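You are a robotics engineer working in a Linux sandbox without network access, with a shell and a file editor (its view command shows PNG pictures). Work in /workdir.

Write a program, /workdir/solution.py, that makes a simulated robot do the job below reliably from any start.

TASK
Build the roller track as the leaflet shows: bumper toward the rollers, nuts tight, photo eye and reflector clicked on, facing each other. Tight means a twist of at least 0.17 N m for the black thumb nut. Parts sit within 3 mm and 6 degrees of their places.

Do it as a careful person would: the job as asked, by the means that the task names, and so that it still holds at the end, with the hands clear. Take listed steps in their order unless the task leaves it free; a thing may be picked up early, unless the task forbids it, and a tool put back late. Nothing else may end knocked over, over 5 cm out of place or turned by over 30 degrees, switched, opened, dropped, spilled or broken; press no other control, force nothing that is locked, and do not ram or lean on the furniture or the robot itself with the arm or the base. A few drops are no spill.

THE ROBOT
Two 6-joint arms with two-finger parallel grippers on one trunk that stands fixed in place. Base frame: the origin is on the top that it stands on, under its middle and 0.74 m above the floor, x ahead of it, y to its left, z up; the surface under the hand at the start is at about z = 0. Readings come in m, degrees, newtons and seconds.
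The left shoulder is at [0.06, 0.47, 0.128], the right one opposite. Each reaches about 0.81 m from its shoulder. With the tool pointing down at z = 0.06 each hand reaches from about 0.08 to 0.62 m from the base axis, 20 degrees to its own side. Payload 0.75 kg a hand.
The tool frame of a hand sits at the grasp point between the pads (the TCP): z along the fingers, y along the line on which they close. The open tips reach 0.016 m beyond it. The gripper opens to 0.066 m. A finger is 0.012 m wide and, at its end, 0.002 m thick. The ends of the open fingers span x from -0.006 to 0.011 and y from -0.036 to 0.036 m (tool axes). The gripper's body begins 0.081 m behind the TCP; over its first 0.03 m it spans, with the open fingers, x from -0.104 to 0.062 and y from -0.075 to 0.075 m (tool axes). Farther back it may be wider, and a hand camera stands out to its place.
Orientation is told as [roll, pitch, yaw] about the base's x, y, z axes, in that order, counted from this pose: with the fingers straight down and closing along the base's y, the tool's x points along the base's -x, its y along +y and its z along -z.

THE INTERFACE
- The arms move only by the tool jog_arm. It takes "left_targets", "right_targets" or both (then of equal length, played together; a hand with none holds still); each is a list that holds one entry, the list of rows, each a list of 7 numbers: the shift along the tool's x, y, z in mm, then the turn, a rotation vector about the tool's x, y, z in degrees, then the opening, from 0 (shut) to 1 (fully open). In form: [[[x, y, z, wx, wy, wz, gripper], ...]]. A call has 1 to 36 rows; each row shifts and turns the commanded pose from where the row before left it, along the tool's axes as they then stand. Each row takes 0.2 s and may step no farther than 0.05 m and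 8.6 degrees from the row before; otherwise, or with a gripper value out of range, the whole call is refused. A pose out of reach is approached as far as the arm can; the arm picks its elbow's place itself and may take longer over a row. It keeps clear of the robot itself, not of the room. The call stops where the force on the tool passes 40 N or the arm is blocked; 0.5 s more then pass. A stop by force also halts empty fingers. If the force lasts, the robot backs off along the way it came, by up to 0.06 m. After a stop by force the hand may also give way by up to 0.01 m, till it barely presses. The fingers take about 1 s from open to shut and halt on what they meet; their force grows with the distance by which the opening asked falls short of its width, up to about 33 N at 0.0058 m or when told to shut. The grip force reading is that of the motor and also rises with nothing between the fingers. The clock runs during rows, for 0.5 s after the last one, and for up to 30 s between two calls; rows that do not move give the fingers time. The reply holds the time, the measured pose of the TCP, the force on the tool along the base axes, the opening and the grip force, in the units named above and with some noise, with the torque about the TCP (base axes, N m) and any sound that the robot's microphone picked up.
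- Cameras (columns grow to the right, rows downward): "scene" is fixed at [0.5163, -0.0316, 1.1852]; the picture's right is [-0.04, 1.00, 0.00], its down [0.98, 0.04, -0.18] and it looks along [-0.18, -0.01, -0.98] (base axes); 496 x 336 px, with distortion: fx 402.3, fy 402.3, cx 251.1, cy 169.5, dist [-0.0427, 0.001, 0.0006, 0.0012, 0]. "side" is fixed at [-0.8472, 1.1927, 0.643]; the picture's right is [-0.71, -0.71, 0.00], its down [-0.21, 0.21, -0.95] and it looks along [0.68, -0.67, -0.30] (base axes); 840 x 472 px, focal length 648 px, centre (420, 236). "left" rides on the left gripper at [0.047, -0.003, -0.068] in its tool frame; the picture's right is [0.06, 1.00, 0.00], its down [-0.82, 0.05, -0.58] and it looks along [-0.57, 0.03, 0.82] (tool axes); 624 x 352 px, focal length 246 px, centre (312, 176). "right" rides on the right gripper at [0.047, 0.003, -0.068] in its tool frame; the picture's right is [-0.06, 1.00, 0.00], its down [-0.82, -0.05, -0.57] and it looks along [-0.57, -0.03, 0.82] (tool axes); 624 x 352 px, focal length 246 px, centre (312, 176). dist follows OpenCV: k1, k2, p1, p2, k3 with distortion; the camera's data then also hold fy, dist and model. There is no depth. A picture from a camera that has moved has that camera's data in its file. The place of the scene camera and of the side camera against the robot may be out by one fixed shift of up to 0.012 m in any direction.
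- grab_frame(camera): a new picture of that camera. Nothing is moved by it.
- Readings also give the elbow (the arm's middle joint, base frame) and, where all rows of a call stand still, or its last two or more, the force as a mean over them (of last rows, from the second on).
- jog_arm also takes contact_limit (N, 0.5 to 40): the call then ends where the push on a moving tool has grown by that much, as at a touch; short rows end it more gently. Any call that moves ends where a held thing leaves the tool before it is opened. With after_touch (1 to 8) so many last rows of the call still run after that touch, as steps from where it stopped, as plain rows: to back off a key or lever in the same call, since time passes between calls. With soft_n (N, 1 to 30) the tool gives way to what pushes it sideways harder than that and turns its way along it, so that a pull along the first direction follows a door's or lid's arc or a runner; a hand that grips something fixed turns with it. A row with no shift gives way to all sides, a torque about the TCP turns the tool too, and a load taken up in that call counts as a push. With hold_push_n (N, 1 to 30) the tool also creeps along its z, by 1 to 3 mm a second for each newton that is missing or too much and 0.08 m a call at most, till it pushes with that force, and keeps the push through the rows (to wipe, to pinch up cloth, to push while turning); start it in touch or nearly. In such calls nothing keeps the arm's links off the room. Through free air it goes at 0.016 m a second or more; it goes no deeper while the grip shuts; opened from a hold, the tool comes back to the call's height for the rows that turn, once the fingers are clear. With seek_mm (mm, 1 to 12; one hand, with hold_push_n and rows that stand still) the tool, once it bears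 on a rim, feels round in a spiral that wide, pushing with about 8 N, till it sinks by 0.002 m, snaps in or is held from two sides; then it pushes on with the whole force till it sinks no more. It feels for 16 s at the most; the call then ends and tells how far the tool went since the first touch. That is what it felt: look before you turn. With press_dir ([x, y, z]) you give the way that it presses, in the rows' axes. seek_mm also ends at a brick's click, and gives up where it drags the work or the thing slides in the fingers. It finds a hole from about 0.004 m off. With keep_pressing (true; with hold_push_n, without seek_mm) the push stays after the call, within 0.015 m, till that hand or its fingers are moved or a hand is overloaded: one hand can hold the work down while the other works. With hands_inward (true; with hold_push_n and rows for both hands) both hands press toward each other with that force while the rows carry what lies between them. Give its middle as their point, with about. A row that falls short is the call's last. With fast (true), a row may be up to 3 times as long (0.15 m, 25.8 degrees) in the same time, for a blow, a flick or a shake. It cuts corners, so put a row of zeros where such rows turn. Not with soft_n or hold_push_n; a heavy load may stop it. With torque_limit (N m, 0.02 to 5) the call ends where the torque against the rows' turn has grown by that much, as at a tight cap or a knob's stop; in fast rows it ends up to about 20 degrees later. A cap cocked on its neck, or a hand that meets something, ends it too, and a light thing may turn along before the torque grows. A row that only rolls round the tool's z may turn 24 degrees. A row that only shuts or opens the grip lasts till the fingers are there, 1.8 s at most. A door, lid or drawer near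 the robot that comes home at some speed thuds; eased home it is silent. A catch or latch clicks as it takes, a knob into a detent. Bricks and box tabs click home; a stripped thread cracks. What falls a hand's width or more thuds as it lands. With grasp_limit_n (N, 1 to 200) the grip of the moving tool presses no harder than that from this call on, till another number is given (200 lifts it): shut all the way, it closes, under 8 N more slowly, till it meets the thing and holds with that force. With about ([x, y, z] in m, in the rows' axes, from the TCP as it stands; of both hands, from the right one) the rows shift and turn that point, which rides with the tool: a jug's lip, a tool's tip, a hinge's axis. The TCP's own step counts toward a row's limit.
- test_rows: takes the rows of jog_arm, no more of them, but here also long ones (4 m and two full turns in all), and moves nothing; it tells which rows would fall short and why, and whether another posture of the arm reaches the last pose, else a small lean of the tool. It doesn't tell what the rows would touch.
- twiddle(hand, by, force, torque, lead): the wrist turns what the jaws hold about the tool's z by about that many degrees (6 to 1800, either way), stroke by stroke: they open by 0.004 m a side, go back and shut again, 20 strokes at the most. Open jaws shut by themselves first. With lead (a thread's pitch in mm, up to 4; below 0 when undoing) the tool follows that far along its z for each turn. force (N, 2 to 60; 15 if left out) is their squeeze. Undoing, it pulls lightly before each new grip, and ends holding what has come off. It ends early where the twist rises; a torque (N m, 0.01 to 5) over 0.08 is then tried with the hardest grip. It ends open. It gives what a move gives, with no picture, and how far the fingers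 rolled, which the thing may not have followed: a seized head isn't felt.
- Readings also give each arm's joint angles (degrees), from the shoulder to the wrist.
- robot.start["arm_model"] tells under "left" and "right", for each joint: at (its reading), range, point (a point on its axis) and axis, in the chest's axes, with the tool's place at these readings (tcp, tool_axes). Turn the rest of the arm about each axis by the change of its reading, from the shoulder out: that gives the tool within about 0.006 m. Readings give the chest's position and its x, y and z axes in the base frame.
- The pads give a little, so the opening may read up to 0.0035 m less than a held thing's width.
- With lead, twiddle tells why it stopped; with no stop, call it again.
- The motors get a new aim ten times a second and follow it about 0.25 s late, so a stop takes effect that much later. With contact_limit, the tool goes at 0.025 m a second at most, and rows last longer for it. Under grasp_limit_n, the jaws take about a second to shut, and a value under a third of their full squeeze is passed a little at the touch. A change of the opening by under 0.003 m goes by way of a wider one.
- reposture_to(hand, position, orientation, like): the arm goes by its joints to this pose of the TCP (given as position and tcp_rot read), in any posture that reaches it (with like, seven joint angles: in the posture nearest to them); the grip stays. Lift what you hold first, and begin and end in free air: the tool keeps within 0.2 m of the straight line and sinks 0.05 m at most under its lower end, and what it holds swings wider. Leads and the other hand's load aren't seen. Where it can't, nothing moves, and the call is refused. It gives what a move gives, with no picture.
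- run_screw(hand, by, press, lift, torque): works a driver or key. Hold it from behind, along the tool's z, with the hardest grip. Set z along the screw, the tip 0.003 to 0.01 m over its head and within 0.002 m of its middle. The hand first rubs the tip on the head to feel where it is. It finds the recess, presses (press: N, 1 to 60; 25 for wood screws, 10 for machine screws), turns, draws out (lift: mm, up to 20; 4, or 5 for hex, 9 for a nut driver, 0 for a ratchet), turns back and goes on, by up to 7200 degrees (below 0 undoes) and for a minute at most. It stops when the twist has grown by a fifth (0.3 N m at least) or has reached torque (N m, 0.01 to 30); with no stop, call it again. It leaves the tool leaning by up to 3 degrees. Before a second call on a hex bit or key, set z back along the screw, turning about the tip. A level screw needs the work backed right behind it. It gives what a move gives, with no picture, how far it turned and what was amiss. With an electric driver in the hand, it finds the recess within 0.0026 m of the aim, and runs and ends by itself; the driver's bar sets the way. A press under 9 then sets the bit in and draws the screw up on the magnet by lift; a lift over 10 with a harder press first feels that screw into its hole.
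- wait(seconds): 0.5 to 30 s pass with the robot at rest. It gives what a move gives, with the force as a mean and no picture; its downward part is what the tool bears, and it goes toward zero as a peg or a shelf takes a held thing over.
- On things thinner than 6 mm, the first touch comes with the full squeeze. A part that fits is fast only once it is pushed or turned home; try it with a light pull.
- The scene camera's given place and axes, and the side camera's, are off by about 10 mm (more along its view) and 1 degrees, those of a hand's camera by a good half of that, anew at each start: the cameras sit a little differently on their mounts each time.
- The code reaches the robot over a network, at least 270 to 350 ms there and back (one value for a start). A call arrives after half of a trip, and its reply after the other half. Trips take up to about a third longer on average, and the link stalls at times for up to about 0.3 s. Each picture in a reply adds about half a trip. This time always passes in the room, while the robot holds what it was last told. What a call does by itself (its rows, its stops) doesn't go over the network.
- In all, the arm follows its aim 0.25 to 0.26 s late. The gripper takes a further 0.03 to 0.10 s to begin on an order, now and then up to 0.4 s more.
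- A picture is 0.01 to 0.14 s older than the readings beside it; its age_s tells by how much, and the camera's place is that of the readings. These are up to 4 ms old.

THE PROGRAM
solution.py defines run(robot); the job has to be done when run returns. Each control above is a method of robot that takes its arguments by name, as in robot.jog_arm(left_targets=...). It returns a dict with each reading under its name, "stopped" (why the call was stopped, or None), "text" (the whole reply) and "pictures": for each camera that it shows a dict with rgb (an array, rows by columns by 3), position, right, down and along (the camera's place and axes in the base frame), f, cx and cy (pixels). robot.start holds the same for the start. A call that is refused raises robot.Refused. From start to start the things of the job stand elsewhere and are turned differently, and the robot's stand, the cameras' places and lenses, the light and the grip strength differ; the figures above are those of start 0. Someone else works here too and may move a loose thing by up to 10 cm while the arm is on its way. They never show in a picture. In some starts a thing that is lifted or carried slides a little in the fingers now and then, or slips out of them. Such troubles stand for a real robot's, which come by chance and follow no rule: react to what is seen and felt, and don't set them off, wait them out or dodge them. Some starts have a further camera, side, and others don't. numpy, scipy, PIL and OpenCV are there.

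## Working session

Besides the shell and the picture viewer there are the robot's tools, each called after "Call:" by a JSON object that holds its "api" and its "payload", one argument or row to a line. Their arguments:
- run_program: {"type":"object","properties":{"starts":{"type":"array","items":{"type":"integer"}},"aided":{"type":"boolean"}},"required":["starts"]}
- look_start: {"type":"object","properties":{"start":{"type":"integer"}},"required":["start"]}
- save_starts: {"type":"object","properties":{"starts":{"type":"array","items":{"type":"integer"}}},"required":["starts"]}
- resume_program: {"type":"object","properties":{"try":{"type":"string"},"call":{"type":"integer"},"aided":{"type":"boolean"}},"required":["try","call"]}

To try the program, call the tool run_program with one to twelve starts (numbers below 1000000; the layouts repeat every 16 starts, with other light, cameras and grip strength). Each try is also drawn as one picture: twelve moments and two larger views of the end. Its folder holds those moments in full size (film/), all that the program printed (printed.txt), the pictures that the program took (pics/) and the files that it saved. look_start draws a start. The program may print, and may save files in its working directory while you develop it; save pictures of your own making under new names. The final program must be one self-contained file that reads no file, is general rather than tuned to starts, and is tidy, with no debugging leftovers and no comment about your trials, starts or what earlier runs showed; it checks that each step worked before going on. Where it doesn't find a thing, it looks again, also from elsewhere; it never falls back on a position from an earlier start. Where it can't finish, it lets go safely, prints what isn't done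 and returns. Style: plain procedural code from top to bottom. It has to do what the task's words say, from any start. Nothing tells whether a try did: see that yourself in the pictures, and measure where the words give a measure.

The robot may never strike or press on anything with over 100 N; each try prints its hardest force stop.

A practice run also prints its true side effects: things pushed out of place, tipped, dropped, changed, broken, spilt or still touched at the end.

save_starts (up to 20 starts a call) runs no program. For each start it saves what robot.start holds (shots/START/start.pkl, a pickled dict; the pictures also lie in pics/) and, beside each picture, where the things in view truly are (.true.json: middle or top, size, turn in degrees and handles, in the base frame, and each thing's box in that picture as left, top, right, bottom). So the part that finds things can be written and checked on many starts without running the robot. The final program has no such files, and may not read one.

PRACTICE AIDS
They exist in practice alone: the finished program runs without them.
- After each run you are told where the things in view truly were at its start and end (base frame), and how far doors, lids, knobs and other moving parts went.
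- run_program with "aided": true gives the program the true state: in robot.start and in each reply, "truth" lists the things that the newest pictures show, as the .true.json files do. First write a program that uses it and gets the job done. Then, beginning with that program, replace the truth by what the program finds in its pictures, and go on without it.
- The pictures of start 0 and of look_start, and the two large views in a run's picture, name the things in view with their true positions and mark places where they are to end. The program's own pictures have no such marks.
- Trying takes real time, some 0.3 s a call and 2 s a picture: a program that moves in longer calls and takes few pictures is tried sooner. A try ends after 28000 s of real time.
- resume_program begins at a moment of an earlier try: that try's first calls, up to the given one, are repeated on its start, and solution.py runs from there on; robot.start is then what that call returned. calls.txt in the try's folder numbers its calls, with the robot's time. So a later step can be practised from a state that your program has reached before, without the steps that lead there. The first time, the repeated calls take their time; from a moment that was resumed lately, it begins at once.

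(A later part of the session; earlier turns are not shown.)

```bash
cd /workdir && cat src/c_see.py src/d_arm.py
```

```text
# ---------------------------------------------------------------- matching shapes to pictures

def prepare(raw):
    """A picture without distortion, with its camera's pose as read and its edge strengths."""
    rgb = np.ascontiguousarray(raw['rgb'])
    f, centre = raw['f'], np.array([raw['cx'], raw['cy']]) - 0.5
    if 'dist' in raw:
        given = np.array([[f, 0, centre[0]], [0, raw['fy'], centre[1]], [0, 0, 1]])
        rgb = cv2.undistort(rgb, given, np.array(raw['dist'], float), None, np.array([[f, 0, centre[0]], [0, f, centre[1]], [0, 0, 1]]))
    tone = cv2.GaussianBlur(np.sqrt(rgb.astype(np.float32) + 4), (0, 0), 0.6)
    du, dv = (cv2.Sobel(tone, cv2.CV_32F, a, 1 - a, ksize=3, scale=1 / 8) for a in (1, 0))
    grain = max(0.02, float(np.median(norm(du))))
    read = frame(np.array(raw['right'], float), np.array(raw['along'], float), np.array(raw['position']) * 1000)
    return dict(rgb=rgb, f=f, centre=centre, read=read, pose=read, du=du / grain, dv=dv / grain)


def project(pic, points):
    """Pixels of points given in the camera's frame."""
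    return pic['centre'] + pic['f'] * points[..., :2] / np.maximum(points[..., 2:], 1)


def sample(image, pixels):
    pixels = pixels.astype(np.float32)
    return cv2.remap(image, pixels[..., 0], pixels[..., 1], cv2.INTER_LINEAR)


def sample_points(image, pixels):
    padded = np.resize(pixels, (len(pixels) // 1000 + 1, 1000, 2))
    return sample(image, padded).reshape(-1, *image.shape[2:])[:len(pixels)]


def hidden(eye, points, solids, margin=0.0):
    """Which points lie behind or in one of the solids, as seen from the eye."""
    rays = points - eye
    length = norm(rays)
    rays = rays / length[:, None]
    out = np.zeros(len(points), bool)
    for corners, planes in solids:
        middle = corners.mean(0) - eye
        along = rays @ middle
        near = np.flatnonzero((middle @ middle - along ** 2 < (norm(corners - middle - eye).max() + 3) ** 2) & ~out)
        if len(near):
            slope = rays[near] @ planes[:, :3].T + 1e-9
            cross = -(planes[:, :3] @ eye + planes[:, 3] - margin) / slope
            enter = np.where(slope < 0, cross, 0).max(1)
            leave = np.where(slope > 0, cross, np.inf).min(1)
            out[near] = enter < np.minimum(leave, length[near])
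    return out


def outline(pic, shape, T, others=(), gap=2.5):
    """Points and tangents, in the shape's frame, of the edges that the picture shows when the shape is at T."""
    view = inv(pic['pose']) @ T
    eye = inv(view)[:3, 3]
    edges = np.vstack(shape['edges'])
    sight = unit(eye - edges[:, :3])
    facing = np.maximum((sight * edges[:, 6:9]).sum(1), (sight * edges[:, 9:]).sum(1))
    found = [edges[(facing > 0.03) & (np.abs((sight * edges[:, 3:6]).sum(1)) < 0.97), :6]]
    for a, b, radius in shape['tubes']:
        axis = unit(b - a)
        out = eye - a - axis * ((eye - a) @ axis)
        if norm(out) > 2 * radius:
            near = radius / norm(out)
            for side in (-1, 1):
                rim = radius * (near * unit(out) + side * np.sqrt(1 - near ** 2) * np.cross(axis, unit(out)))
                found.append(edge(a + rim, b + rim, Z, Z)['edges'][0][:, :6])
    found = np.vstack(found)
    seen = carry(view, found[:, :3])
    pixels = project(pic, seen)
    ahead = project(pic, seen + found[:, 3:] @ view[:3, :3].T) - pixels
    keep = (seen[:, 2] > 20) & (pixels > 3).all(1) & (pixels < np.array(pic['rgb'].shape[1::-1]) - 4).all(1)
    spacing = norm(ahead) * 2 / gap
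    keep &= (np.arange(len(found)) * 0.618) % 1 < spacing
    found = found[keep]
    points = carry(T, found[:, :3])
    eye = pic['pose'][:3, 3]
    keep = ~hidden(eye, points, moved(dict(shape, edges=[], tubes=[]), T)['solids'] + list(others), -0.3)
    keep &= ~hidden(np.zeros(3), carry(inv(pic['pose']), points), pic.get('fingers', ()), pic.get('margin', 0.6))
    return found[keep]


def linearise(pic, T, found):
    """Pixels and normals of edge points, and how the pixels move with a small step of the shape in its own frame."""
    view = inv(pic['pose']) @ T
    R = view[:3, :3]
    seen = carry(view, found[:, :3])
    pixels = project(pic, seen)
    lens = np.zeros((len(seen), 2, 3))
    lens[:, 0, 0] = lens[:, 1, 1] = 1
    lens[:, :, 2] = -seen[:, :2] / seen[:, 2:]
    lens = (lens * (pic['f'] / seen[:, 2])[:, None, None]) @ R
    tangent = unit(np.einsum('nij,nj->ni', lens, found[:, 3:]))
    moves = np.concatenate([lens, np.radians(np.cross(found[:, None, :3], lens))], 2)
    return pixels, tangent[:, ::-1] * [1, -1], moves


def edge_field(pic):
    """For each of 12 directions of the normal and each pixel: the nearest edge pixel that has such a normal."""
    if 'field' not in pic:
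        uu, uv, vv = (cv2.blur((pic[a] * pic[b]).sum(2), (2, 2), anchor=(0, 0)) for a, b in (('du', 'du'), ('du', 'dv'), ('dv', 'dv')))
        uu, uv, vv = (cv2.blur(m, (2, 2), anchor=(1, 1)) for m in (uu, uv, vv))
        turn = 0.5 * np.arctan2(2 * uv, uu - vv)
        strength = np.sqrt((pic['du'] ** 2 + pic['dv'] ** 2).sum(2))
        v, u = np.nonzero(strength > 4)
        at, turn, top = np.c_[u, v].astype(np.float32), turn[v, u], strength[v, u]
        normal = np.c_[np.cos(turn), np.sin(turn)]
        before, after = (sample_points(strength, at + k * normal) for k in (-1, 1))
        ridge = (top >= before) & (top > after)
        at = at + normal * (0.5 * (before - after) / np.minimum(before - 2 * top + after, -1e-6))[:, None]
        field = []
        for k in range(12):
            mine = ridge & (np.cos(2 * (turn - k * np.pi / 12)) > 0.83)
            blank = np.ones(strength.shape, np.uint8)
            blank[v[mine], u[mine]] = 0
            labels = cv2.distanceTransformWithLabels(blank, cv2.DIST_L2, 3, labelType=cv2.DIST_LABEL_PIXEL)[1]
            field.append(np.r_[-1e3, at[mine, 0] + 1j * at[mine, 1]].astype(np.complex64)[labels * mine.any()])
        pic['field'] = np.array(field)
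    return pic['field']


def telling(normals, moves, spread):
    """Weights that let the few points which alone fix some direction count as much as the many on long edges."""
    J = np.einsum('ni,nij->nj', normals, moves) @ spread
    share = np.ones(len(J))
    for _ in range(3):
        share = np.sqrt(share * ((J @ np.linalg.inv((J.T * share) @ J / len(J) + 0.3 * np.eye(J.shape[1]))) * J).sum(1) + 1e-9)
        share = np.minimum(share / share.mean(), 4)
    return share / share.mean()


def search(pic, pixels, normals, moves, spread, tries):
    """Likely steps of the shape, best first: many random steps within the spread are each drawn to the nearest edges."""
    share = telling(normals, moves, spread).cumsum()
    pick = np.searchsorted(share, (np.arange(150) + 0.5) / 150 * share[-1])
    pixels, normals, moves = pixels[pick] @ [1, 1j], normals[pick] @ [1, 1j], moves[pick] @ spread
    field = edge_field(pic)
    height, width = field.shape[1:]
    layer = (np.angle(normals) * 12 / np.pi).round().astype(int) % 12 * height * width
    moves = (moves[:, 0] + 1j * moves[:, 1]).astype(np.complex64)
    pixels, normals = pixels.astype(np.complex64), normals.astype(np.complex64).conj()
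    J = (moves * normals[:, None]).real
    free = J.shape[1]
    pairs = (J[:, :, None] * J[:, None, :]).reshape(len(J), -1)
    wide = float(np.sqrt((J ** 2).sum(1).mean()))
    steps = np.random.default_rng(0).normal(size=(int(np.clip(40 * wide, 60, 900)), free)).astype(np.float32) * 1.2
    steps[0] = 0
    for soft in (5, 4, 3, 3, 2, 2, 1.5, 1.5, 1, 1, 1):
        soft = min(soft, max(1, 0.6 * wide))
        at = pixels + steps @ moves.T
        way = field.ravel()[layer + (at.imag + 0.5).astype(int).clip(0, height - 1) * width + (at.real + 0.5).astype(int).clip(0, width - 1)] - at
        near = 1 / (1 + (way.real ** 2 + way.imag ** 2) / (2 * soft * soft))
        merit = near.mean(1) - 0.003 * (steps ** 2).sum(1)
        order = np.argsort(-merit)[:max(60, int(0.75 * len(steps)))]
        steps, trust, way = steps[order], near[order] ** 2 / (soft * soft), (way[order] * normals).real
        told = (trust @ pairs).reshape(-1, free, free) + np.eye(free, dtype=np.float32)
        steps = steps + np.float32(1.3) * np.linalg.solve(told, ((trust * way) @ J - steps)[..., None])[..., 0]
    chosen = steps[:1]
    for candidate in steps:
        if len(chosen) < tries and np.abs((chosen - candidate) @ J.T).max(1).min() > 1.5:
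            chosen = np.vstack([chosen, candidate])
    return chosen @ spread.T


def nearest_edges(pic, pixels, normals, reach):
    """For each point, the way along its normal to the most likely edge, and how clear that edge is."""
    ways = np.arange(-reach - 1, reach + 1.1, 0.5)
    line = pixels[:, None] + normals[:, None] * ways[:, None]
    du, dv = sample(pic['du'], line), sample(pic['dv'], line)
    nu, nv = normals[:, 0, None, None], normals[:, 1, None, None]
    across, along = norm(du * nu + dv * nv), norm(du * nv - dv * nu)
    clear = across ** 2 / (across ** 2 + 25) * (across ** 2 / (across ** 2 + along ** 2 + 1e-6)) ** 3
    peak = (across[:, 2:-2] >= across[:, 1:-3]) & (across[:, 2:-2] > across[:, 3:-1])
    best = (peak * clear[:, 2:-2] * np.exp(-(ways[2:-2] / reach) ** 2 * 1.5)).argmax(1) + 2
    rows = np.arange(len(best))
    before, top, after = (across[rows, best + k] for k in (-2, 0, 2))
    way = ways[best] + np.clip(0.5 * (before - after) / np.minimum(before - 2 * top + after, -1e-6), -0.5, 0.5)
    return way, clear[rows, best] * peak[rows, best - 2]


def settle(pic, T, found, origin, spread):
    """Refines a pose on the nearest edges. Gives it with the share of its outline that shows, and what the picture tells."""
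    weight = np.linalg.inv(spread @ spread.T + 1e-6 * np.eye(6))
    for reach in (2.5, 2, 1.5):
        pixels, normals, moves = linearise(pic, T, found)
        way, clear = nearest_edges(pic, pixels, normals, reach)
        J = np.einsum('ni,nij->nj', normals, moves)
        off, change = unstep(inv(origin) @ T), np.zeros(6)
        for _ in range(3):
            trust = clear / (1 + ((way - J @ change) / (0.4 * reach)) ** 2) ** 2 * min(1, 150 / len(J))
            told = (J.T * trust) @ J
            change = np.linalg.solve(told + weight, (J.T * trust) @ way - weight @ off)
        T = T @ step(change)
    off = off + change
    match = float(np.mean(telling(normals, moves, spread) * clear * np.exp(-((way - J @ change) / 0.9) ** 2)))
    seen = off + np.linalg.solve(told + 1e-6 * np.eye(6), (J.T * trust) @ (way - J @ change))
    return dict(pose=T, match=match, merit=match - 0.003 * off @ weight @ off, told=told, seen=seen, count=len(found))


def track(pic, shape, T, spread, others=(), tries=3, origin=None):
    """Matches a shape to a picture, near the pose T. The columns of spread are the likely steps in the shape's frame."""
    best = dict(pose=T, match=0.0, merit=-1.0, told=np.zeros((6, 6)), seen=np.zeros(6), count=0)
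    found = outline(pic, shape, T, others)
    if len(found) < 8:
        return best
    for start in search(pic, *linearise(pic, T, found), spread, tries):
        start = T @ step(start)
        shown = outline(pic, shape, start, others)
        if len(shown) >= 8:
            best = max(best, settle(pic, start, shown, *(origin or (T, spread))), key=lambda fit: fit['merit'])
    return best


def hunt(pic, shape, T, spread, others=()):
    """Like track, but starts from several poses where the spread covers many pixels."""
    found = outline(pic, shape, T, others)
    wide = np.sqrt(((linearise(pic, T, found)[2] @ spread) ** 2).sum((1, 2)).mean()) if len(found) else 0
    if wide < 12:
        return track(pic, shape, T, spread, others)
    starts = np.random.default_rng(1).normal(size=(min(int(wide / 3), 12), 6)) * 0.6
    starts[0] = 0
    fits = [track(pic, shape, T @ step(spread @ start), 0.6 * spread, others, 3, (T, spread)) for start in starts]
    best = max(fits, key=lambda fit: fit['merit'])
    return max(best, track(pic, shape, best['pose'], spread * 5 / wide, others, 3, (T, spread)), key=lambda fit: fit['merit'])


# ---------------------------------------------------------------- the arms and what is known of them

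HANDS = ('left', 'right')
SHOULDER = dict(left=np.array([60, 470, 128.0]), right=np.array([60, -470, 128.0]))
MOUNT = dict(left=frame([0.0597, 0.9982, 0], [-0.5735, 0.0342, 0.8185], [47.1, -2.86, -69.3]),
             right=frame([-0.0597, 0.9982, 0], [-0.5735, -0.0342, 0.8185], [46.8, 2.8, -67.9]))
SLACK = np.array([0.18, 0.64, 0.46, 0.13, 0.2, 0.18])   # friction lets each joint rest this many degrees from its aim
SHAKE = np.array([0.1, 0.17, 0.17, 0.12, 0.17, 0.17])   # and each move ends about this far off
SAG = np.array([0, 0.4, 0.2, 0, 0, 0])
LOCAL = np.array([0.4, 0.4, 0.4, 0.12, 0.12, 0.12])     # what offsets of the joints leave unexplained
ERRORS = dict(left=slice(0, 15), right=slice(15, 30))   # of each arm: six joint offsets, a shift of its base, a local error
arms = {}
world = {}


def joints(hand, T):
    """Waist, shoulder, elbow and the three wrist joints, for one pose or many."""
    wrist = T[..., :3, 3] - 199.8 * T[..., :3, 2] - SHOULDER[hand]
    waist = np.arctan2(wrist[..., 1], wrist[..., 0])
    bend = np.arccos(np.clip((norm(wrist) ** 2 - 306 ** 2 - 300 ** 2) / (2 * 306 * 300), -1, 1))
    lift = np.arctan2(norm(wrist[..., :2]), wrist[..., 2]) - np.arctan2(300 * np.sin(bend), 306 + 300 * np.cos(bend))
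    across = np.stack([-np.sin(waist), np.cos(waist), 0 * waist], -1)
    forearm = np.stack([np.sin(lift + bend) * np.cos(waist), np.sin(lift + bend) * np.sin(waist), np.cos(lift + bend)], -1)
    R = np.stack([np.cross(across, forearm), across, forearm], -2) @ T[..., :3, :3]
    return np.degrees(np.stack([waist, lift, bend, np.arctan2(R[..., 1, 2], R[..., 0, 2]), np.arccos(np.clip(R[..., 2, 2], -1, 1)),
                                np.arctan2(R[..., 2, 1], -R[..., 2, 0])], -1))


def links(hand, angles):
    """The pose behind each joint's link. The last is the tool's."""
    poses = [pose(SHOULDER[hand])]
    for axis, turn, length in zip((Z, Y, Y, Z, Y, Z), angles, (0, 306, 300, 0, 0, 199.8)):
        poses.append(poses[-1] @ pose(turn=axis * turn) @ pose(length * Z))
    return poses


def true_pose(hand, read):
    error = world['errors'][ERRORS[hand]]
    return shifted(links(hand, joints(hand, read) + error[:6])[-1], error[6:9]) @ step(error[9:])


def joints_for(hand, T):
    """The joint readings at which the tool truly is at T."""
    error = world['errors'][ERRORS[hand]]
    return joints(hand, shifted(T @ inv(step(error[9:])), -error[6:9])) - error[:6]


def tool(hand):
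    return true_pose(hand, arms[hand]['read'])


def strain(hand, T):
    """Zero for an easy pose, growing toward the limits of the joints, and endless beyond them."""
    angles = joints_for(hand, T)
    left = np.minimum(angles - [-160, -85, 20, -100, 15, -168], [160, 78, 158, 100, 122, 168] - angles)
    return np.where(left.min(-1) < 0, np.inf, (np.maximum(0, 1 - left / [10, 10, 30, 40, 12, 30]) ** 2).sum(-1))


def note(reply):
    for hand in HANDS:
        if hand + '_position' in reply:
            read = pose(np.array(reply[hand + '_position']) * 1000)
            read[:3, :3] = Rotation.from_euler('xyz', reply[hand + '_tcp_rot'], degrees=True).as_matrix() * [-1, 1, -1]
            arms[hand].update(read=read, opening=reply[hand + '_opening'] * 1000, force=np.array(reply[hand + '_ft_force']))
    return reply


def play(hand, aims, grip=None, **options):
    """Sends the aims as rows. Gives the reply to the last call."""
    arm = arms[hand]
    arm['grip'] = arm['grip'] if grip is None else float(np.clip(grip / 66, 0, 1))
    for first in range(0, len(aims), 36):
        part = aims[first:first + 36]
        rows = [unstep(inv(a) @ b).round(4).tolist() + [arm['grip']] for a, b in zip([arm['aim']] + part, part)]
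        reply = note(world['robot'].jog_arm(**{hand + '_targets': [rows]}, **options))
        arm['aim'] = part[-1]
        if reply['stopped'] or 'hold_push_n' in options:
            lose_aim(hand)
            break
    return reply


def lose_aim(hand):
    """After a stop, or a move that the robot steered itself, the aim is about where the tool is."""
    arms[hand].update(aim=arms[hand]['read'], sag=0.5 * SAG, sag_doubt=SLACK ** 2)


def spaced(poses, mm, degrees):
    """Poses along the straight legs between the given ones, in steps no longer than these."""
    out = []
    for a, b in zip(poses, poses[1:]):
        leg = unstep(inv(a) @ b)
        count = int(max(norm(leg[:3]) / mm, norm(leg[3:]) / degrees)) + 1
        out += [a @ step(leg * (k + 1) / count) for k in range(count)]
    return out


def follow(hand, path, grip=None, mm=45.0, free=True, **options):
    """Moves the tool through true poses. Each joint's aim leads by what its friction takes, and makes up for its sag."""
    arm = arms[hand]
    first = at = joints(hand, arm['read'])
    lead, aims = np.zeros(6), [arm['aim']]
    for T in spaced([tool(hand)] + path, mm * 0.8, 6.5):
        wanted = joints_for(hand, T)
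        lead = (lead + (wanted - at) * SLACK / SHAKE).clip(-SLACK, SLACK)
        at = wanted
        aims.append(links(hand, wanted + lead - arm['sag'])[-1])
    reply = play(hand, spaced(aims, 49, 8.5), grip, **options)
    if free and not reply['stopped']:
        doubt = arm['sag_doubt'] + SHAKE ** 2 * (0.06 + np.abs(at - first).max() / 15)
        gain = doubt / (doubt + SHAKE ** 2)
        arm['sag'] = arm['sag'] + gain * (joints(hand, arm['read']) - at).clip(-2, 2)
        arm['sag_doubt'] = doubt * (1 - gain)
    return reply


def hold_at(hand, T, mm=0.6, high=2.0, tries=6, point=(0, 0, 0)):
    """Brings the tool to T, until a point of the tool is that near to its place, sideways and in height."""
    for _ in range(tries):
        off = (carry(tool(hand), np.reshape(point, (-1, 3))) - carry(T, np.reshape(point, (-1, 3))))
        if norm(off[:, :2]).max() < mm and np.abs(off[:, 2]).max() < high:
            return True
        follow(hand, [T])
    return False


def within_reach(hand, T):
    """The pose, drawn toward the shoulder as far as is needed."""
    wrist = T[:3, 3] - 199.8 * T[:3, 2] - SHOULDER[hand]
    out = norm(wrist[:2])
    return shifted(T, np.r_[wrist[:2] / out * min(0, np.sqrt(max(590 ** 2 - wrist[2] ** 2, 0)) - out), 0])


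def look(hand):
    """A picture from a hand's camera, with the best guess of where it was taken."""
    arm, local = arms[hand], slice(ERRORS[hand].stop - 6, ERRORS[hand].stop)
    pic = prepare(world['robot'].grab_frame(camera=hand)['pictures'][hand])
    arm['read'] = pic['read'] @ inv(MOUNT[hand])
    way = unstep(inv(arm['looked']) @ arm['read'])
    kept = np.ones(33)
    kept[local] = np.exp(-norm(way[:3]) / 150 - norm(way[3:]) / 40)
    world['errors'] = world['errors'] * kept
    world['doubt'] = world['doubt'] * np.outer(kept, kept)
    world['doubt'][local, local] += np.diag((1 - kept[local] ** 2) * LOCAL ** 2)
    arm['looked'] = arm['read']
    pic.update(hand=hand, pose=tool(hand) @ arm['mount'], fingers=moved(fingers(arm['opening']), inv(arm['mount']))['solids'])
    return pic


def find_mount(hand, pic):
    """Where the camera truly sits, from the fingers in its picture."""
    pic = dict(pic, pose=MOUNT[hand], fingers=())
    fits = [track(pic, finger_edges(arms[hand]['opening']), pose(z * Z), np.diag([4, 3, 3, 0.4, 0.4, 0.4])) for z in range(-15, 16, 5)]
    best = max(fits, key=lambda fit: fit['match'])
    arms[hand]['mount'] = inv(best['pose']) @ MOUNT[hand]
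    return best['match']


def sight_bed(pic):
    """Matches the bed to a hand's picture, and learns from it where the bed is and how the arm's readings err."""
    hand, bed = pic['hand'], world['bed']
    angles = joints(hand, arms[hand]['read']) + world['errors'][ERRORS[hand]][:6]
    turns = [adjoint(T) @ np.r_[0, 0, 0, axis] for T, axis in zip(links(hand, angles), (Z, Y, Y, Z, Y, Z))]
    H = np.zeros((6, 33))
    H[:, ERRORS[hand]] = -adjoint(inv(bed)) @ np.c_[np.transpose(turns), np.eye(6)[:, :3], adjoint(tool(hand))]
    H[[0, 1, 5], [30, 31, 32]] = 1
    spread = np.linalg.cholesky(H @ world['doubt'] @ H.T)
    fit = hunt(pic, built(), bed, 1.5 * spread, blocking(pic, [t for t in world['things'] if not part_of_frame(t)], False))
    if fit['match'] > 0.36:
        world['doubt'] = np.linalg.inv(np.linalg.inv(world['doubt']) + H.T @ fit['told'] @ H)
        change = world['doubt'] @ H.T @ fit['told'] @ fit['seen']
        world['errors'] = world['errors'] + np.r_[change[:30], 0, 0, 0]
        world['bed'] = bed @ pose((change[30], change[31], 0), change[32] * Z)
        pic['pose'] = tool(hand) @ arms[hand]['mount']
    return fit['match']


def begin(robot):
    arm_doubt = np.r_[1, 0.6, 0.6, 3, 2.2, 2.2, 6, 4, 1.5, LOCAL]
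    world.update(robot=robot, things=[], errors=np.zeros(33), doubt=np.diag(np.r_[arm_doubt, arm_doubt, 10, 10, 1.5] ** 2))
    for hand in HANDS:
        arms[hand] = dict(grip=1.0, mount=MOUNT[hand])
    note(robot.start)
    for hand in HANDS:
        lose_aim(hand)
        arms[hand]['looked'] = arms[hand]['read']
```

```bash
cd /workdir && cat src/e_plan.py src/f_move.py src/h_work.py
```

```text
# ---------------------------------------------------------------- the parts, and how to hold them

def grips(points, closings, approach, turns, depth, width, fee=0.0):
    """Tool poses in a part's frame, each with the width held and a cost. The fingertips reach depth beyond the point."""
    out = []
    for point in points:
        for closing in closings:
            for turn in turns:
                along = carry(spin(closing, turn), approach(closing))
                T = frame(np.cross(closing, along), along, point) @ pose((-3.2, 0, depth - 16))
                out.append((T, width, fee + 0.6 * (turn / 45) ** 2 + (point[0] / 60) ** 2))
    return out


def kind(shape, count, handles, twins, entry, span):
    """Twins are the turns that leave a part as it was. It starts to go in, at x = +-span, when it is entry above its place."""
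    points = cloud(shape)
    poses, widths, fees = (np.array(column) for column in zip(*handles))
    return dict(shape=shape, count=count, cloud=points, middle=(points.min(0) + points.max(0)) / 2, twins=np.array(twins),
                grips=poses, widths=widths, fees=fees, entry=entry, keys=np.outer((-span, span), X))


def bar_grips(height, depth, thickness):
    stations, leans = (0, -35, 35, -70, 70), np.arange(-45, 46, 7.5)
    return (grips([(x, 0, height) for x in stations], (Y, -Y), lambda closing: -Z, leans, depth, 14)
            + grips([(x, 0, thickness / 2) for x in stations], (Z, -Z), lambda closing: Y, leans, 2.5, thickness)
            + grips([(x, 0, thickness / 2) for x in stations], (Z, -Z), lambda closing: -Y, leans, 2.5, thickness))


def head_grips(across, along):
    leans = range(-90, 91, 10)
    return (grips([(0, 0, 21)], (Y, -Y), lambda closing: -Z, leans, 4, across)
            + grips([(0, 0, 21)], (X, -X), lambda closing: -Z, leans, 4, along, 0.5))


ROUND = range(0, 360, 15)
HALF_TURN = [np.eye(4), spin(Z, 180)]
ROLLER_GRIPS = grips([(x, 0, 0) for x in (0, -18, 18, -36, 36)], [carry(spin(X, a), Y) for a in ROUND],
                     lambda closing: np.cross(X, closing), range(-45, 46, 15), 4.5, 20)
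ROLLER_TWINS = [flip @ spin(X, a) for flip in HALF_TURN for a in ROUND]
KINDS = {
    'strip': kind(STRIP, 2, bar_grips(11, 6, 20), HALF_TURN, 48, 105),
    'steel roller': kind(ROLLER, 6, ROLLER_GRIPS, ROLLER_TWINS, 11, 65),
    'orange roller': kind(ROLLER, 2, ROLLER_GRIPS, ROLLER_TWINS, 11, 65),
    'end stop': kind(STOP, 1, grips([(x, 3, 41) for x in (0, -18, 18, -32, 32)], (Y, -Y), lambda closing: -Z, np.arange(-45, 46, 7.5), 6, 12),
                     [np.eye(4)], 33, 68),
    'rail': kind(RAIL, 2, bar_grips(8, 4.5, 12), HALF_TURN, 28, 105),
    'nut': kind(NUT, 4, grips([(0, 0, 8.5)], [carry(spin(Z, a), Y) for a in ROUND], lambda closing: -Z, range(-90, 91, 10), 4.5, 23.2),
                [spin(Z, a) for a in ROUND], 16, 0),
    'photo eye': kind(EYE, 1, head_grips(25.4, 25), [np.eye(4)], 9, 0),
    'reflector': kind(REFLECTOR, 1, head_grips(29.2, 17), [np.eye(4)], 9, 0)}
BED_CLOUD = cloud(BED)


def where(thing):
    """The pose of a thing, which is kept in the frame of what bears it: a hand, the bed or the table."""
    base = tool(thing['on']) if thing['on'] in HANDS else world['bed'] if thing['on'] == 'bed' else np.eye(4)
    return base @ thing['pose']


def hand_over(thing, bearer):
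    T = where(thing)
    thing.update(on=bearer, pose=np.eye(4))
    thing['pose'] = inv(where(thing)) @ T


def solids_of(thing):
    return moved(dict(KINDS[thing['kind']]['shape'], edges=[], tubes=[]), where(thing))['solids']


def middle(thing):
    return carry(where(thing), KINDS[thing['kind']]['middle'])


def fixtures():
    """Points on what stands tall: the leaflet, the wall behind it, the camera's pole and the feet of the arms."""
    lean = world['pole'] * np.array([0.35, 0.35, 0.5])
    rod = solid([end + (x, y, 0) for end in (60 * Z, lean) for x in (-25, 25) for y in (-25, 25)])
    feet = [cylinder(x, y, radius, 0, top) for x, y, _ in SHOULDER.values() for radius, top in ((105, 15), (65, 130))]
    wall = moved(join(LEAFLET, block((172, 173), (-750, 750), (0, 480)), block((20, 170), (-150, 150), (0, 20))), world['leaflet'])
    return np.vstack([cloud(join(rod, cylinder(0, 0, 45, 0, 80), *feet), 8), cloud(wall, 12)])


def obstacles(but=None):
    things = [carry(where(t), KINDS[t['kind']]['cloud']) for t in world['things'] if t is not but and t['on'] not in HANDS]
    return np.vstack([world['fixtures'], carry(world['bed'], BED_CLOUD), *things])


@functools.cache
def gripper(width, opening):
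    """The solids of a hand whose fingers move between the width and the opening."""
    swept = zip(fingers(width)['solids'], fingers(opening)['solids'])
    return join(BODY, *(solid(np.vstack([a[0], b[0]])) for a, b in swept))['solids']


def clearance(T, solids, points, floor=0.0):
    """How far the solids, at T, stay from the points and from the floor, up to 20 mm."""
    least, local = 20.0, carry(inv(T), points)
    for corners, planes in solids:
        near = local[(local[:, 2] > corners[:, 2].min() - 20) & (local[:, 2] < corners[:, 2].max() + 20)]
        near = near[((near > corners.min(0) - 20) & (near < corners.max(0) + 20)).all(1)]
        least = min(least, 2 * (carry(T, corners)[:, 2].min() - floor), (near @ planes[:, :3].T + planes[:, 3]).max(1).min(initial=20))
    return least


def crowding(T, width, points, floor):
    """The cost of standing at T with the fingers around something this wide, and the best opening for it."""
    points = points[norm(points - carry(T, -70 * Z)) < 210]
    best = (-np.inf, width)
    for gap in (8, 5, 3.5, 2):
        if gap > best[0]:
            best = max(best, (min(gap, clearance(T, gripper(width, width + 2 * gap), points, floor)), width + 2 * gap))
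    return (np.inf if best[0] < -3 else (max(0, 6 - best[0]) / 3) ** 2), best[1]


def effort(hand, T, rise):
    """The cost of working at T and this far above it, for one pose or many. It counts a steep view as best."""
    slant = np.degrees(np.arccos(-T[..., 2, :3] @ MOUNT[hand][:3, 2]))
    lean = np.degrees(np.arccos(np.clip(-T[..., 2, 2], -1, 1)))
    cost = np.maximum(strain(hand, T), strain(hand, shifted(T, rise * Z))) * 2 + (np.maximum(0, slant - 50) / 15) ** 2
    return np.where(lean > 56, np.inf, cost + 0.3 * (lean / 45) ** 2)


def plan_place(hand, thing, grip, width, goal, points, bound=np.inf):
    """The best of the twin poses at a goal for a thing in this grip: its cost, the thing's pose and the opening."""
    twins = goal @ KINDS[thing['kind']]['twins']
    costs, best = effort(hand, twins @ grip, KINDS[thing['kind']]['entry'] + 10), (bound, None, None)
    for k in np.argsort(costs)[:12]:
        if costs[k] < best[0]:
            cost, opening = crowding(twins[k] @ grip, width, points, 0)
            best = min(best, (costs[k] + cost, twins[k], opening), key=lambda way: way[0])
    return best


def takings(thing, hand):
    """The cost of each grip on a thing as it lies, without regard to what is around it."""
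    its = KINDS[thing['kind']]
    return its['fees'] + effort(hand, where(thing) @ its['grips'], 45)


def puttings(thing, hand, goal):
    its = KINDS[thing['kind']]
    return effort(hand, (goal @ its['twins'])[:, None] @ its['grips'], its['entry'] + 10).min(0)


def hold(thing, hand, k, points):
    """One grip on a thing, with what it costs to get the fingers there."""
    its, T = KINDS[thing['kind']], where(thing)
    cost, opening = crowding(T @ its['grips'][k], its['widths'][k], points, max(0, carry(T, its['cloud'])[:, 2].min()))
    return dict(cost=cost, thing=thing, hand=hand, k=k, grip=its['grips'][k], width=its['widths'][k], opening=opening)


def plan_move(thing, goal, bound=25.0):
    """The best hand and grip for taking a thing straight to a goal, or None."""
    points, ways, best = obstacles(thing), [], None
    for hand in HANDS:
        taking = takings(thing, hand)
        ways += [(cost, taking[k], hand, k) for k, cost in enumerate(taking + puttings(thing, hand, goal))]
    for least, taking, hand, k in sorted(ways)[:150]:
        if least < bound - 0.05:
            way = hold(thing, hand, k, points)
            if least + way['cost'] < bound:
                putting, end, _ = plan_place(hand, thing, way['grip'], way['width'], goal, points, bound - taking - way['cost'])
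                if end is not None:
                    bound = taking + way['cost'] + putting
                    best = dict(way, cost=bound)
    return best


@functools.cache
def gripper_cloud(width):
    return cloud(dict(solids=gripper(width, width + 20)), 7)


def plan_meeting(its, left, right):
    """The cost, and a part's pose in the air, for holding it in these two grips at once."""
    a, b = its['grips'][[left, right]]
    room = clearance(inv(a) @ b, gripper(its['widths'][right], its['widths'][right] + 20), gripper_cloud(its['widths'][left]), -np.inf)
    between = frame(carry(a, -100 * Z) - carry(b, -100 * Z), -a[:3, 2] - b[:3, 2], (a[:3, 3] + b[:3, 3]) / 2)
    spots = np.array([pose((290, 0, 170), yaw * Z) for yaw in (90, 60, 120, 30, 150)]) @ inv(between)
    costs = 2 * strain('left', spots @ a) + 2 * strain('right', spots @ b) + 0.1 * np.arange(5)
    return (np.inf if room < 10 else costs.min() + (20 - room) / 5), spots[costs.argmin()]


def plan_handover(thing, goal, bound=25.0):
    """The best way to a goal with a change of hands in the air, or None."""
    its, points, best = KINDS[thing['kind']], obstacles(thing), None
    tips, bodies = its['grips'][:, :3, 3], (its['grips'] @ [0, 0, -100, 1])[:, :3]
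    apart = (norm(tips[:, None] - tips) > 30) & (norm(bodies[:, None] - bodies) > 135) & (its['grips'][:, :3, 2] @ its['grips'][:, :3, 2].T > -0.5)
    for giver, taker in (HANDS, HANDS[::-1]):
        taking, putting = takings(thing, giver), its['fees'] + puttings(thing, taker, goal)
        first = functools.cache(lambda k: hold(thing, giver, k, points))
        last = functools.cache(lambda k: plan_place(taker, thing, its['grips'][k], its['widths'][k], goal, points)[0] + its['fees'][k])
        least = np.where(apart, taking[:, None] + putting, np.inf)
        for a, b in zip(*np.unravel_index(np.argsort(least, None)[:2000], least.shape)):
            if least[a, b] < bound and taking[a] + first(a)['cost'] + last(b) < bound:
                cost, spot = plan_meeting(its, *((a, b) if giver == 'left' else (b, a)))
                cost += taking[a] + first(a)['cost'] + last(b)
                if cost < bound:
                    bound, best = cost, dict(first(a), cost=cost, meeting=spot, then=dict(hold(thing, taker, b, points), opening=its['widths'][b] + 20))
    return best


def places():
    """What the leaflet puts where, step by step, in the bed's frame."""
    return [[('strip', pose((0, y, 18.1))) for y in (-65, 65)],
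            [('orange roller' if k > 5 else 'steel roller', pose((35 * (k - 3.5), 0, 30.1), 90 * Z)) for k in range(8)],
            [('end stop', pose((161.9, 0, 9.4), 90 * Z))],
            [('rail', pose((0, y, 38.1))) for y in (-65, 65)],
            [('nut', pose((x, y, 50.1))) for x in (-105, 105) for y in (-65, 65)],
            [('photo eye', pose((42, -97, 36.7), 90 * Z)), ('reflector', pose((42, 97, 36.7), -90 * Z))]]


# ---------------------------------------------------------------- getting about and looking

def held(hand):
    return next((thing for thing in world['things'] if thing['on'] == hand), None)


def route(hand, a, b, bow):
    """Poses from a to b. The tool turns as the joints would turn it, and its way is bowed aside by the given vector."""
    first, last = joints_for(hand, a), joints_for(hand, b)
    nearest = min(250, *(norm((T[:3, 3] - SHOULDER[hand])[:2]) for T in (a, b)))
    path = []
    for share in np.linspace(0, 1, int(max(norm(b[:3, 3] - a[:3, 3]) / 33, np.abs(last - first).max() / 6.3)) + 2)[1:-1]:
        T = links(hand, first + share * (last - first))[-1]
        T[:3, 3] = a[:3, 3] + share * (b[:3, 3] - a[:3, 3]) + np.sin(np.pi * share) ** 0.7 * np.array(bow)
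        out = (T[:3, 3] - SHOULDER[hand]) * [1, 1, 0]
        path.append(within_reach(hand, shifted(T, unit(out) * max(0, nearest - norm(out)))))
    return [a] + path + [b]


def travel(hand, goal, grip=None, height=130):
    """Goes up, across and down to a pose, around whatever stands tall."""
    a, b = (within_reach(hand, shifted(T, max(0, height - T[2, 3]) * Z)) for T in (tool(hand), goal))
    solids, load = gripper(0, 66), held(hand)
    if load:
        points = KINDS[load['kind']]['cloud']
        solids = solids + moved(block(*zip(points.min(0), points.max(0))), load['pose'])['solids']
    best = (-np.inf, None)
    for bow in ((0, 0, 0), (-50, 0, 30), (50, 0, 30), (-110, 0, 70), (110, 0, 70), (-50, 0, 170)):
        path = route(hand, a, b, bow)
        rooms = [clearance(T, solids, world['fixtures']) for T in path]
        best = max(best, (min(rooms) - norm(bow) / 100, path), key=lambda way: way[0])
        if min(rooms) >= min(rooms[0], rooms[-1]) - 2:
            break
    return follow(hand, best[1] + [goal], grip)


def park(hand):
    """Takes a hand out of the way of the other one and of the scene camera."""
    T = pose((250, SHOULDER[hand][1], 270), 180 * Y)
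    if norm(tool(hand)[:3, 3] - T[:3, 3]) > 30:
        travel(hand, T)


def other(hand):
    return HANDS[hand == 'left']


def part_of_frame(thing):
    return thing['on'] == 'bed' and thing['kind'] in ('strip', 'rail')


def built():
    """The bed with the strips and rails that it already bears."""
    return join(BED, *(moved(KINDS[t['kind']]['shape'], t['pose']) for t in world['things'] if part_of_frame(t)))


def blocking(pic, things, bed=True):
    """The solids that may hide something in a picture."""
    shapes = [(KINDS[t['kind']]['shape'], where(t)) for t in things] + [(BED, world['bed'])] * bed
    if 'hand' in pic:
        hand = other(pic['hand'])
        shapes.append((join(BODY, fingers(arms[hand]['opening'])), tool(hand)))
    return [item for shape, T in shapes for item in moved(dict(shape, edges=[], tubes=[]), T)['solids']]


def observe(thing, pic, mm, degrees):
    """Matches a thing to a picture, and keeps its pose if it shows. A thing in the fingers moves mostly along the pads."""
    its, T = KINDS[thing['kind']], where(thing)
    if thing['on'] == pic['hand']:
        spread = loose(thing['pose'], carry(inv(thing['pose']), 10 * Z), mm * np.array([1, 0.4, 1]), degrees * np.array([0.5, 1, 0.4]))
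    else:
        spread = loose(T, its['middle'], mm, degrees)
    fit = hunt(pic, its['shape'], T, spread, blocking(pic, [t for t in world['things'] if t is not thing]))
    if fit['match'] > 0.36:
        thing['pose'] = thing['pose'] @ inv(T) @ fit['pose']
    return fit['match'] > 0.36


# ---------------------------------------------------------------- taking, handing over and fitting

def set_grip(hand, opening):
    play(hand, [arms[hand]['aim']], opening)


def close_on(way):
    """From a little short of a grip, moves in and closes the fingers. Tells whether they hold the thing's width."""
    hand, thing = way['hand'], way['thing']
    grip = where(thing) @ way['grip']
    follow(hand, [grip @ pose(-35 * Z), grip @ pose(-19 * Z)], way['opening'], 15)
    hold_at(hand, grip @ pose(-19 * Z), min(1.5, (way['opening'] - way['width']) / 6), 2.5, 4, 16 * Z)
    follow(hand, [grip], mm=8, free=False)
    if carry(tool(hand), 16 * Z)[2] > carry(grip, 16 * Z)[2] + 1.5:
        follow(hand, [shifted(grip, -1 * Z)], free=False)
    log('at grip', unstep(inv(grip) @ tool(hand)))
    set_grip(hand, 0)
    log('closed', arms[hand]['opening'], way['width'])
    if not -5 < arms[hand]['opening'] - way['width'] < 2.5:
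        return False
    hand_over(thing, hand)
    thing['pose'] = shifted(thing['pose'], -(thing['pose'] @ way['grip'])[1, 3] * Y)
    thing['width'] = way['width']
    return True


def let_go(hand, opening):
    """Opens the fingers and draws them back."""
    set_grip(hand, opening)
    follow(hand, [tool(hand) @ pose(-25 * Z), shifted(tool(hand) @ pose(-35 * Z), 15 * Z)], mm=15)


def take(way):
    """Picks a thing up as planned. Gives False where a closer look or the fingers show that the plan won't do."""
    hand, thing = way['hand'], way['thing']
    park(other(hand))
    before = where(thing)
    travel(hand, within_reach(hand, before @ way['grip'] @ pose((25, 0, -55))), 50)
    pic = look(hand)
    if not observe(thing, pic, 4, 2):
        return False
    for near in world['things']:
        if near is not thing and near['on'] == 'table' and norm(carry(where(near), KINDS[near['kind']]['cloud']) - tool(hand)[:3, 3]).min() < 75:
            observe(near, pic, 3, 1.5)
    way = hold(thing, hand, way['k'], obstacles(thing))
    log('hold', way['cost'], way['opening'])
    if not np.isfinite(way['cost']):
        return False
    if not close_on(way):
        let_go(hand, way['opening'])
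        return False
    follow(hand, [shifted(tool(hand), 15 * Z), within_reach(hand, shifted(tool(hand), 55 * Z))], mm=15)
    observe(thing, look(hand), 1.5, 2)
    return True


def pass_across(way):
    """Gives the held thing to the other hand."""
    giver, thing, then = way['hand'], way['thing'], way['then']
    taker = other(giver)
    travel(giver, way['meeting'] @ inv(thing['pose']))
    travel(taker, where(thing) @ then['grip'] @ pose(-100 * Z), 50)
    follow(taker, [where(thing) @ then['grip'] @ pose(-45 * Z)], mm=25)
    if not observe(thing, look(taker), 4, 2):
        return False
    if not close_on(then):
        return False
    let_go(giver, way['width'] + 20)
    follow(giver, [tool(giver) @ pose(-50 * Z)])
    park(giver)
    return observe(thing, look(taker), 2, 3)


def above(thing, end, height, aside=(0, 0, 0)):
    """The tool's pose that holds a thing this high over its place on the bed."""
    return world['bed'] @ shifted(end, height * Z + aside) @ inv(thing['pose'])


def gaps(thing, end):
    """How far a thing's two key points are from their places, in the bed's axes."""
    keys = KINDS[thing['kind']]['keys']
    return carry(inv(world['bed']) @ where(thing), keys) - carry(end, keys)


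def sight_both(hand, thing):
    pic = look(hand)
    return observe(thing, pic, 1.5, 2), sight_bed(pic) > 0.36


def fit_in(hand, thing, place):
    its = KINDS[thing['kind']]
    entry = its['entry']
    cost, end, opening = plan_place(hand, thing, inv(thing['pose']), thing['width'], world['bed'] @ place, obstacles())
    end = inv(world['bed']) @ end
    log('place', cost, opening, 'lean', angle(above(thing, end, 0)[:3, 2], -Z))
    aside = unit(carry(inv(world['bed']), SHOULDER[hand]) - end[:3, 3]) * [30, 30, 0]
    travel(hand, above(thing, end, entry + 30, aside))
    sight_both(hand, thing)
    for attempt in range(3):
        follow(hand, [above(thing, end, entry + 7)], mm=20)
        sight_both(hand, thing)
        ok = hold_at(hand, above(thing, end, entry + 4), 0.6, 2, 5, carry(thing['pose'], its['keys']))
        log('hover', ok, gaps(thing, end).ravel())
        follow(hand, [above(thing, end, entry - 7)], mm=4, free=False)
        log('down', gaps(thing, end).ravel(), arms[hand]['force'])
        sight_both(hand, thing)
        log('seen', gaps(thing, end).ravel())
        if gaps(thing, end)[:, 2].max() < entry - 3:
            break
        turns = np.linspace(0, 6 * np.pi, 30)
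        follow(hand, [above(thing, end, entry - 7, 0.2 * t * np.array([np.cos(t), np.sin(t), 0])) for t in turns] + [above(thing, end, entry - 7)], free=False)
        sight_both(hand, thing)
        log('wiggled', gaps(thing, end).ravel())
        if gaps(thing, end)[:, 2].max() < entry - 3:
            break
        follow(hand, [shifted(tool(hand), 10 * Z)], mm=5, free=False)
    else:
        return None
    return end, opening


def seat(hand, thing, end, opening, push):
    follow(hand, [above(thing, end, -push)], mm=6, free=False)
    log('seated', gaps(thing, end).ravel(), arms[hand]['force'])
    hand_over(thing, 'table')
    let_go(hand, opening)
    thing['pose'] = world['bed'] @ end
    pic = look(hand)
    sight_bed(pic)
    thing['pose'] = world['bed'] @ end
    seen = observe(thing, pic, 1.5, 1)
    log('result', seen, gaps(thing, end).ravel())
    thing.update(on='bed', pose=end)
```

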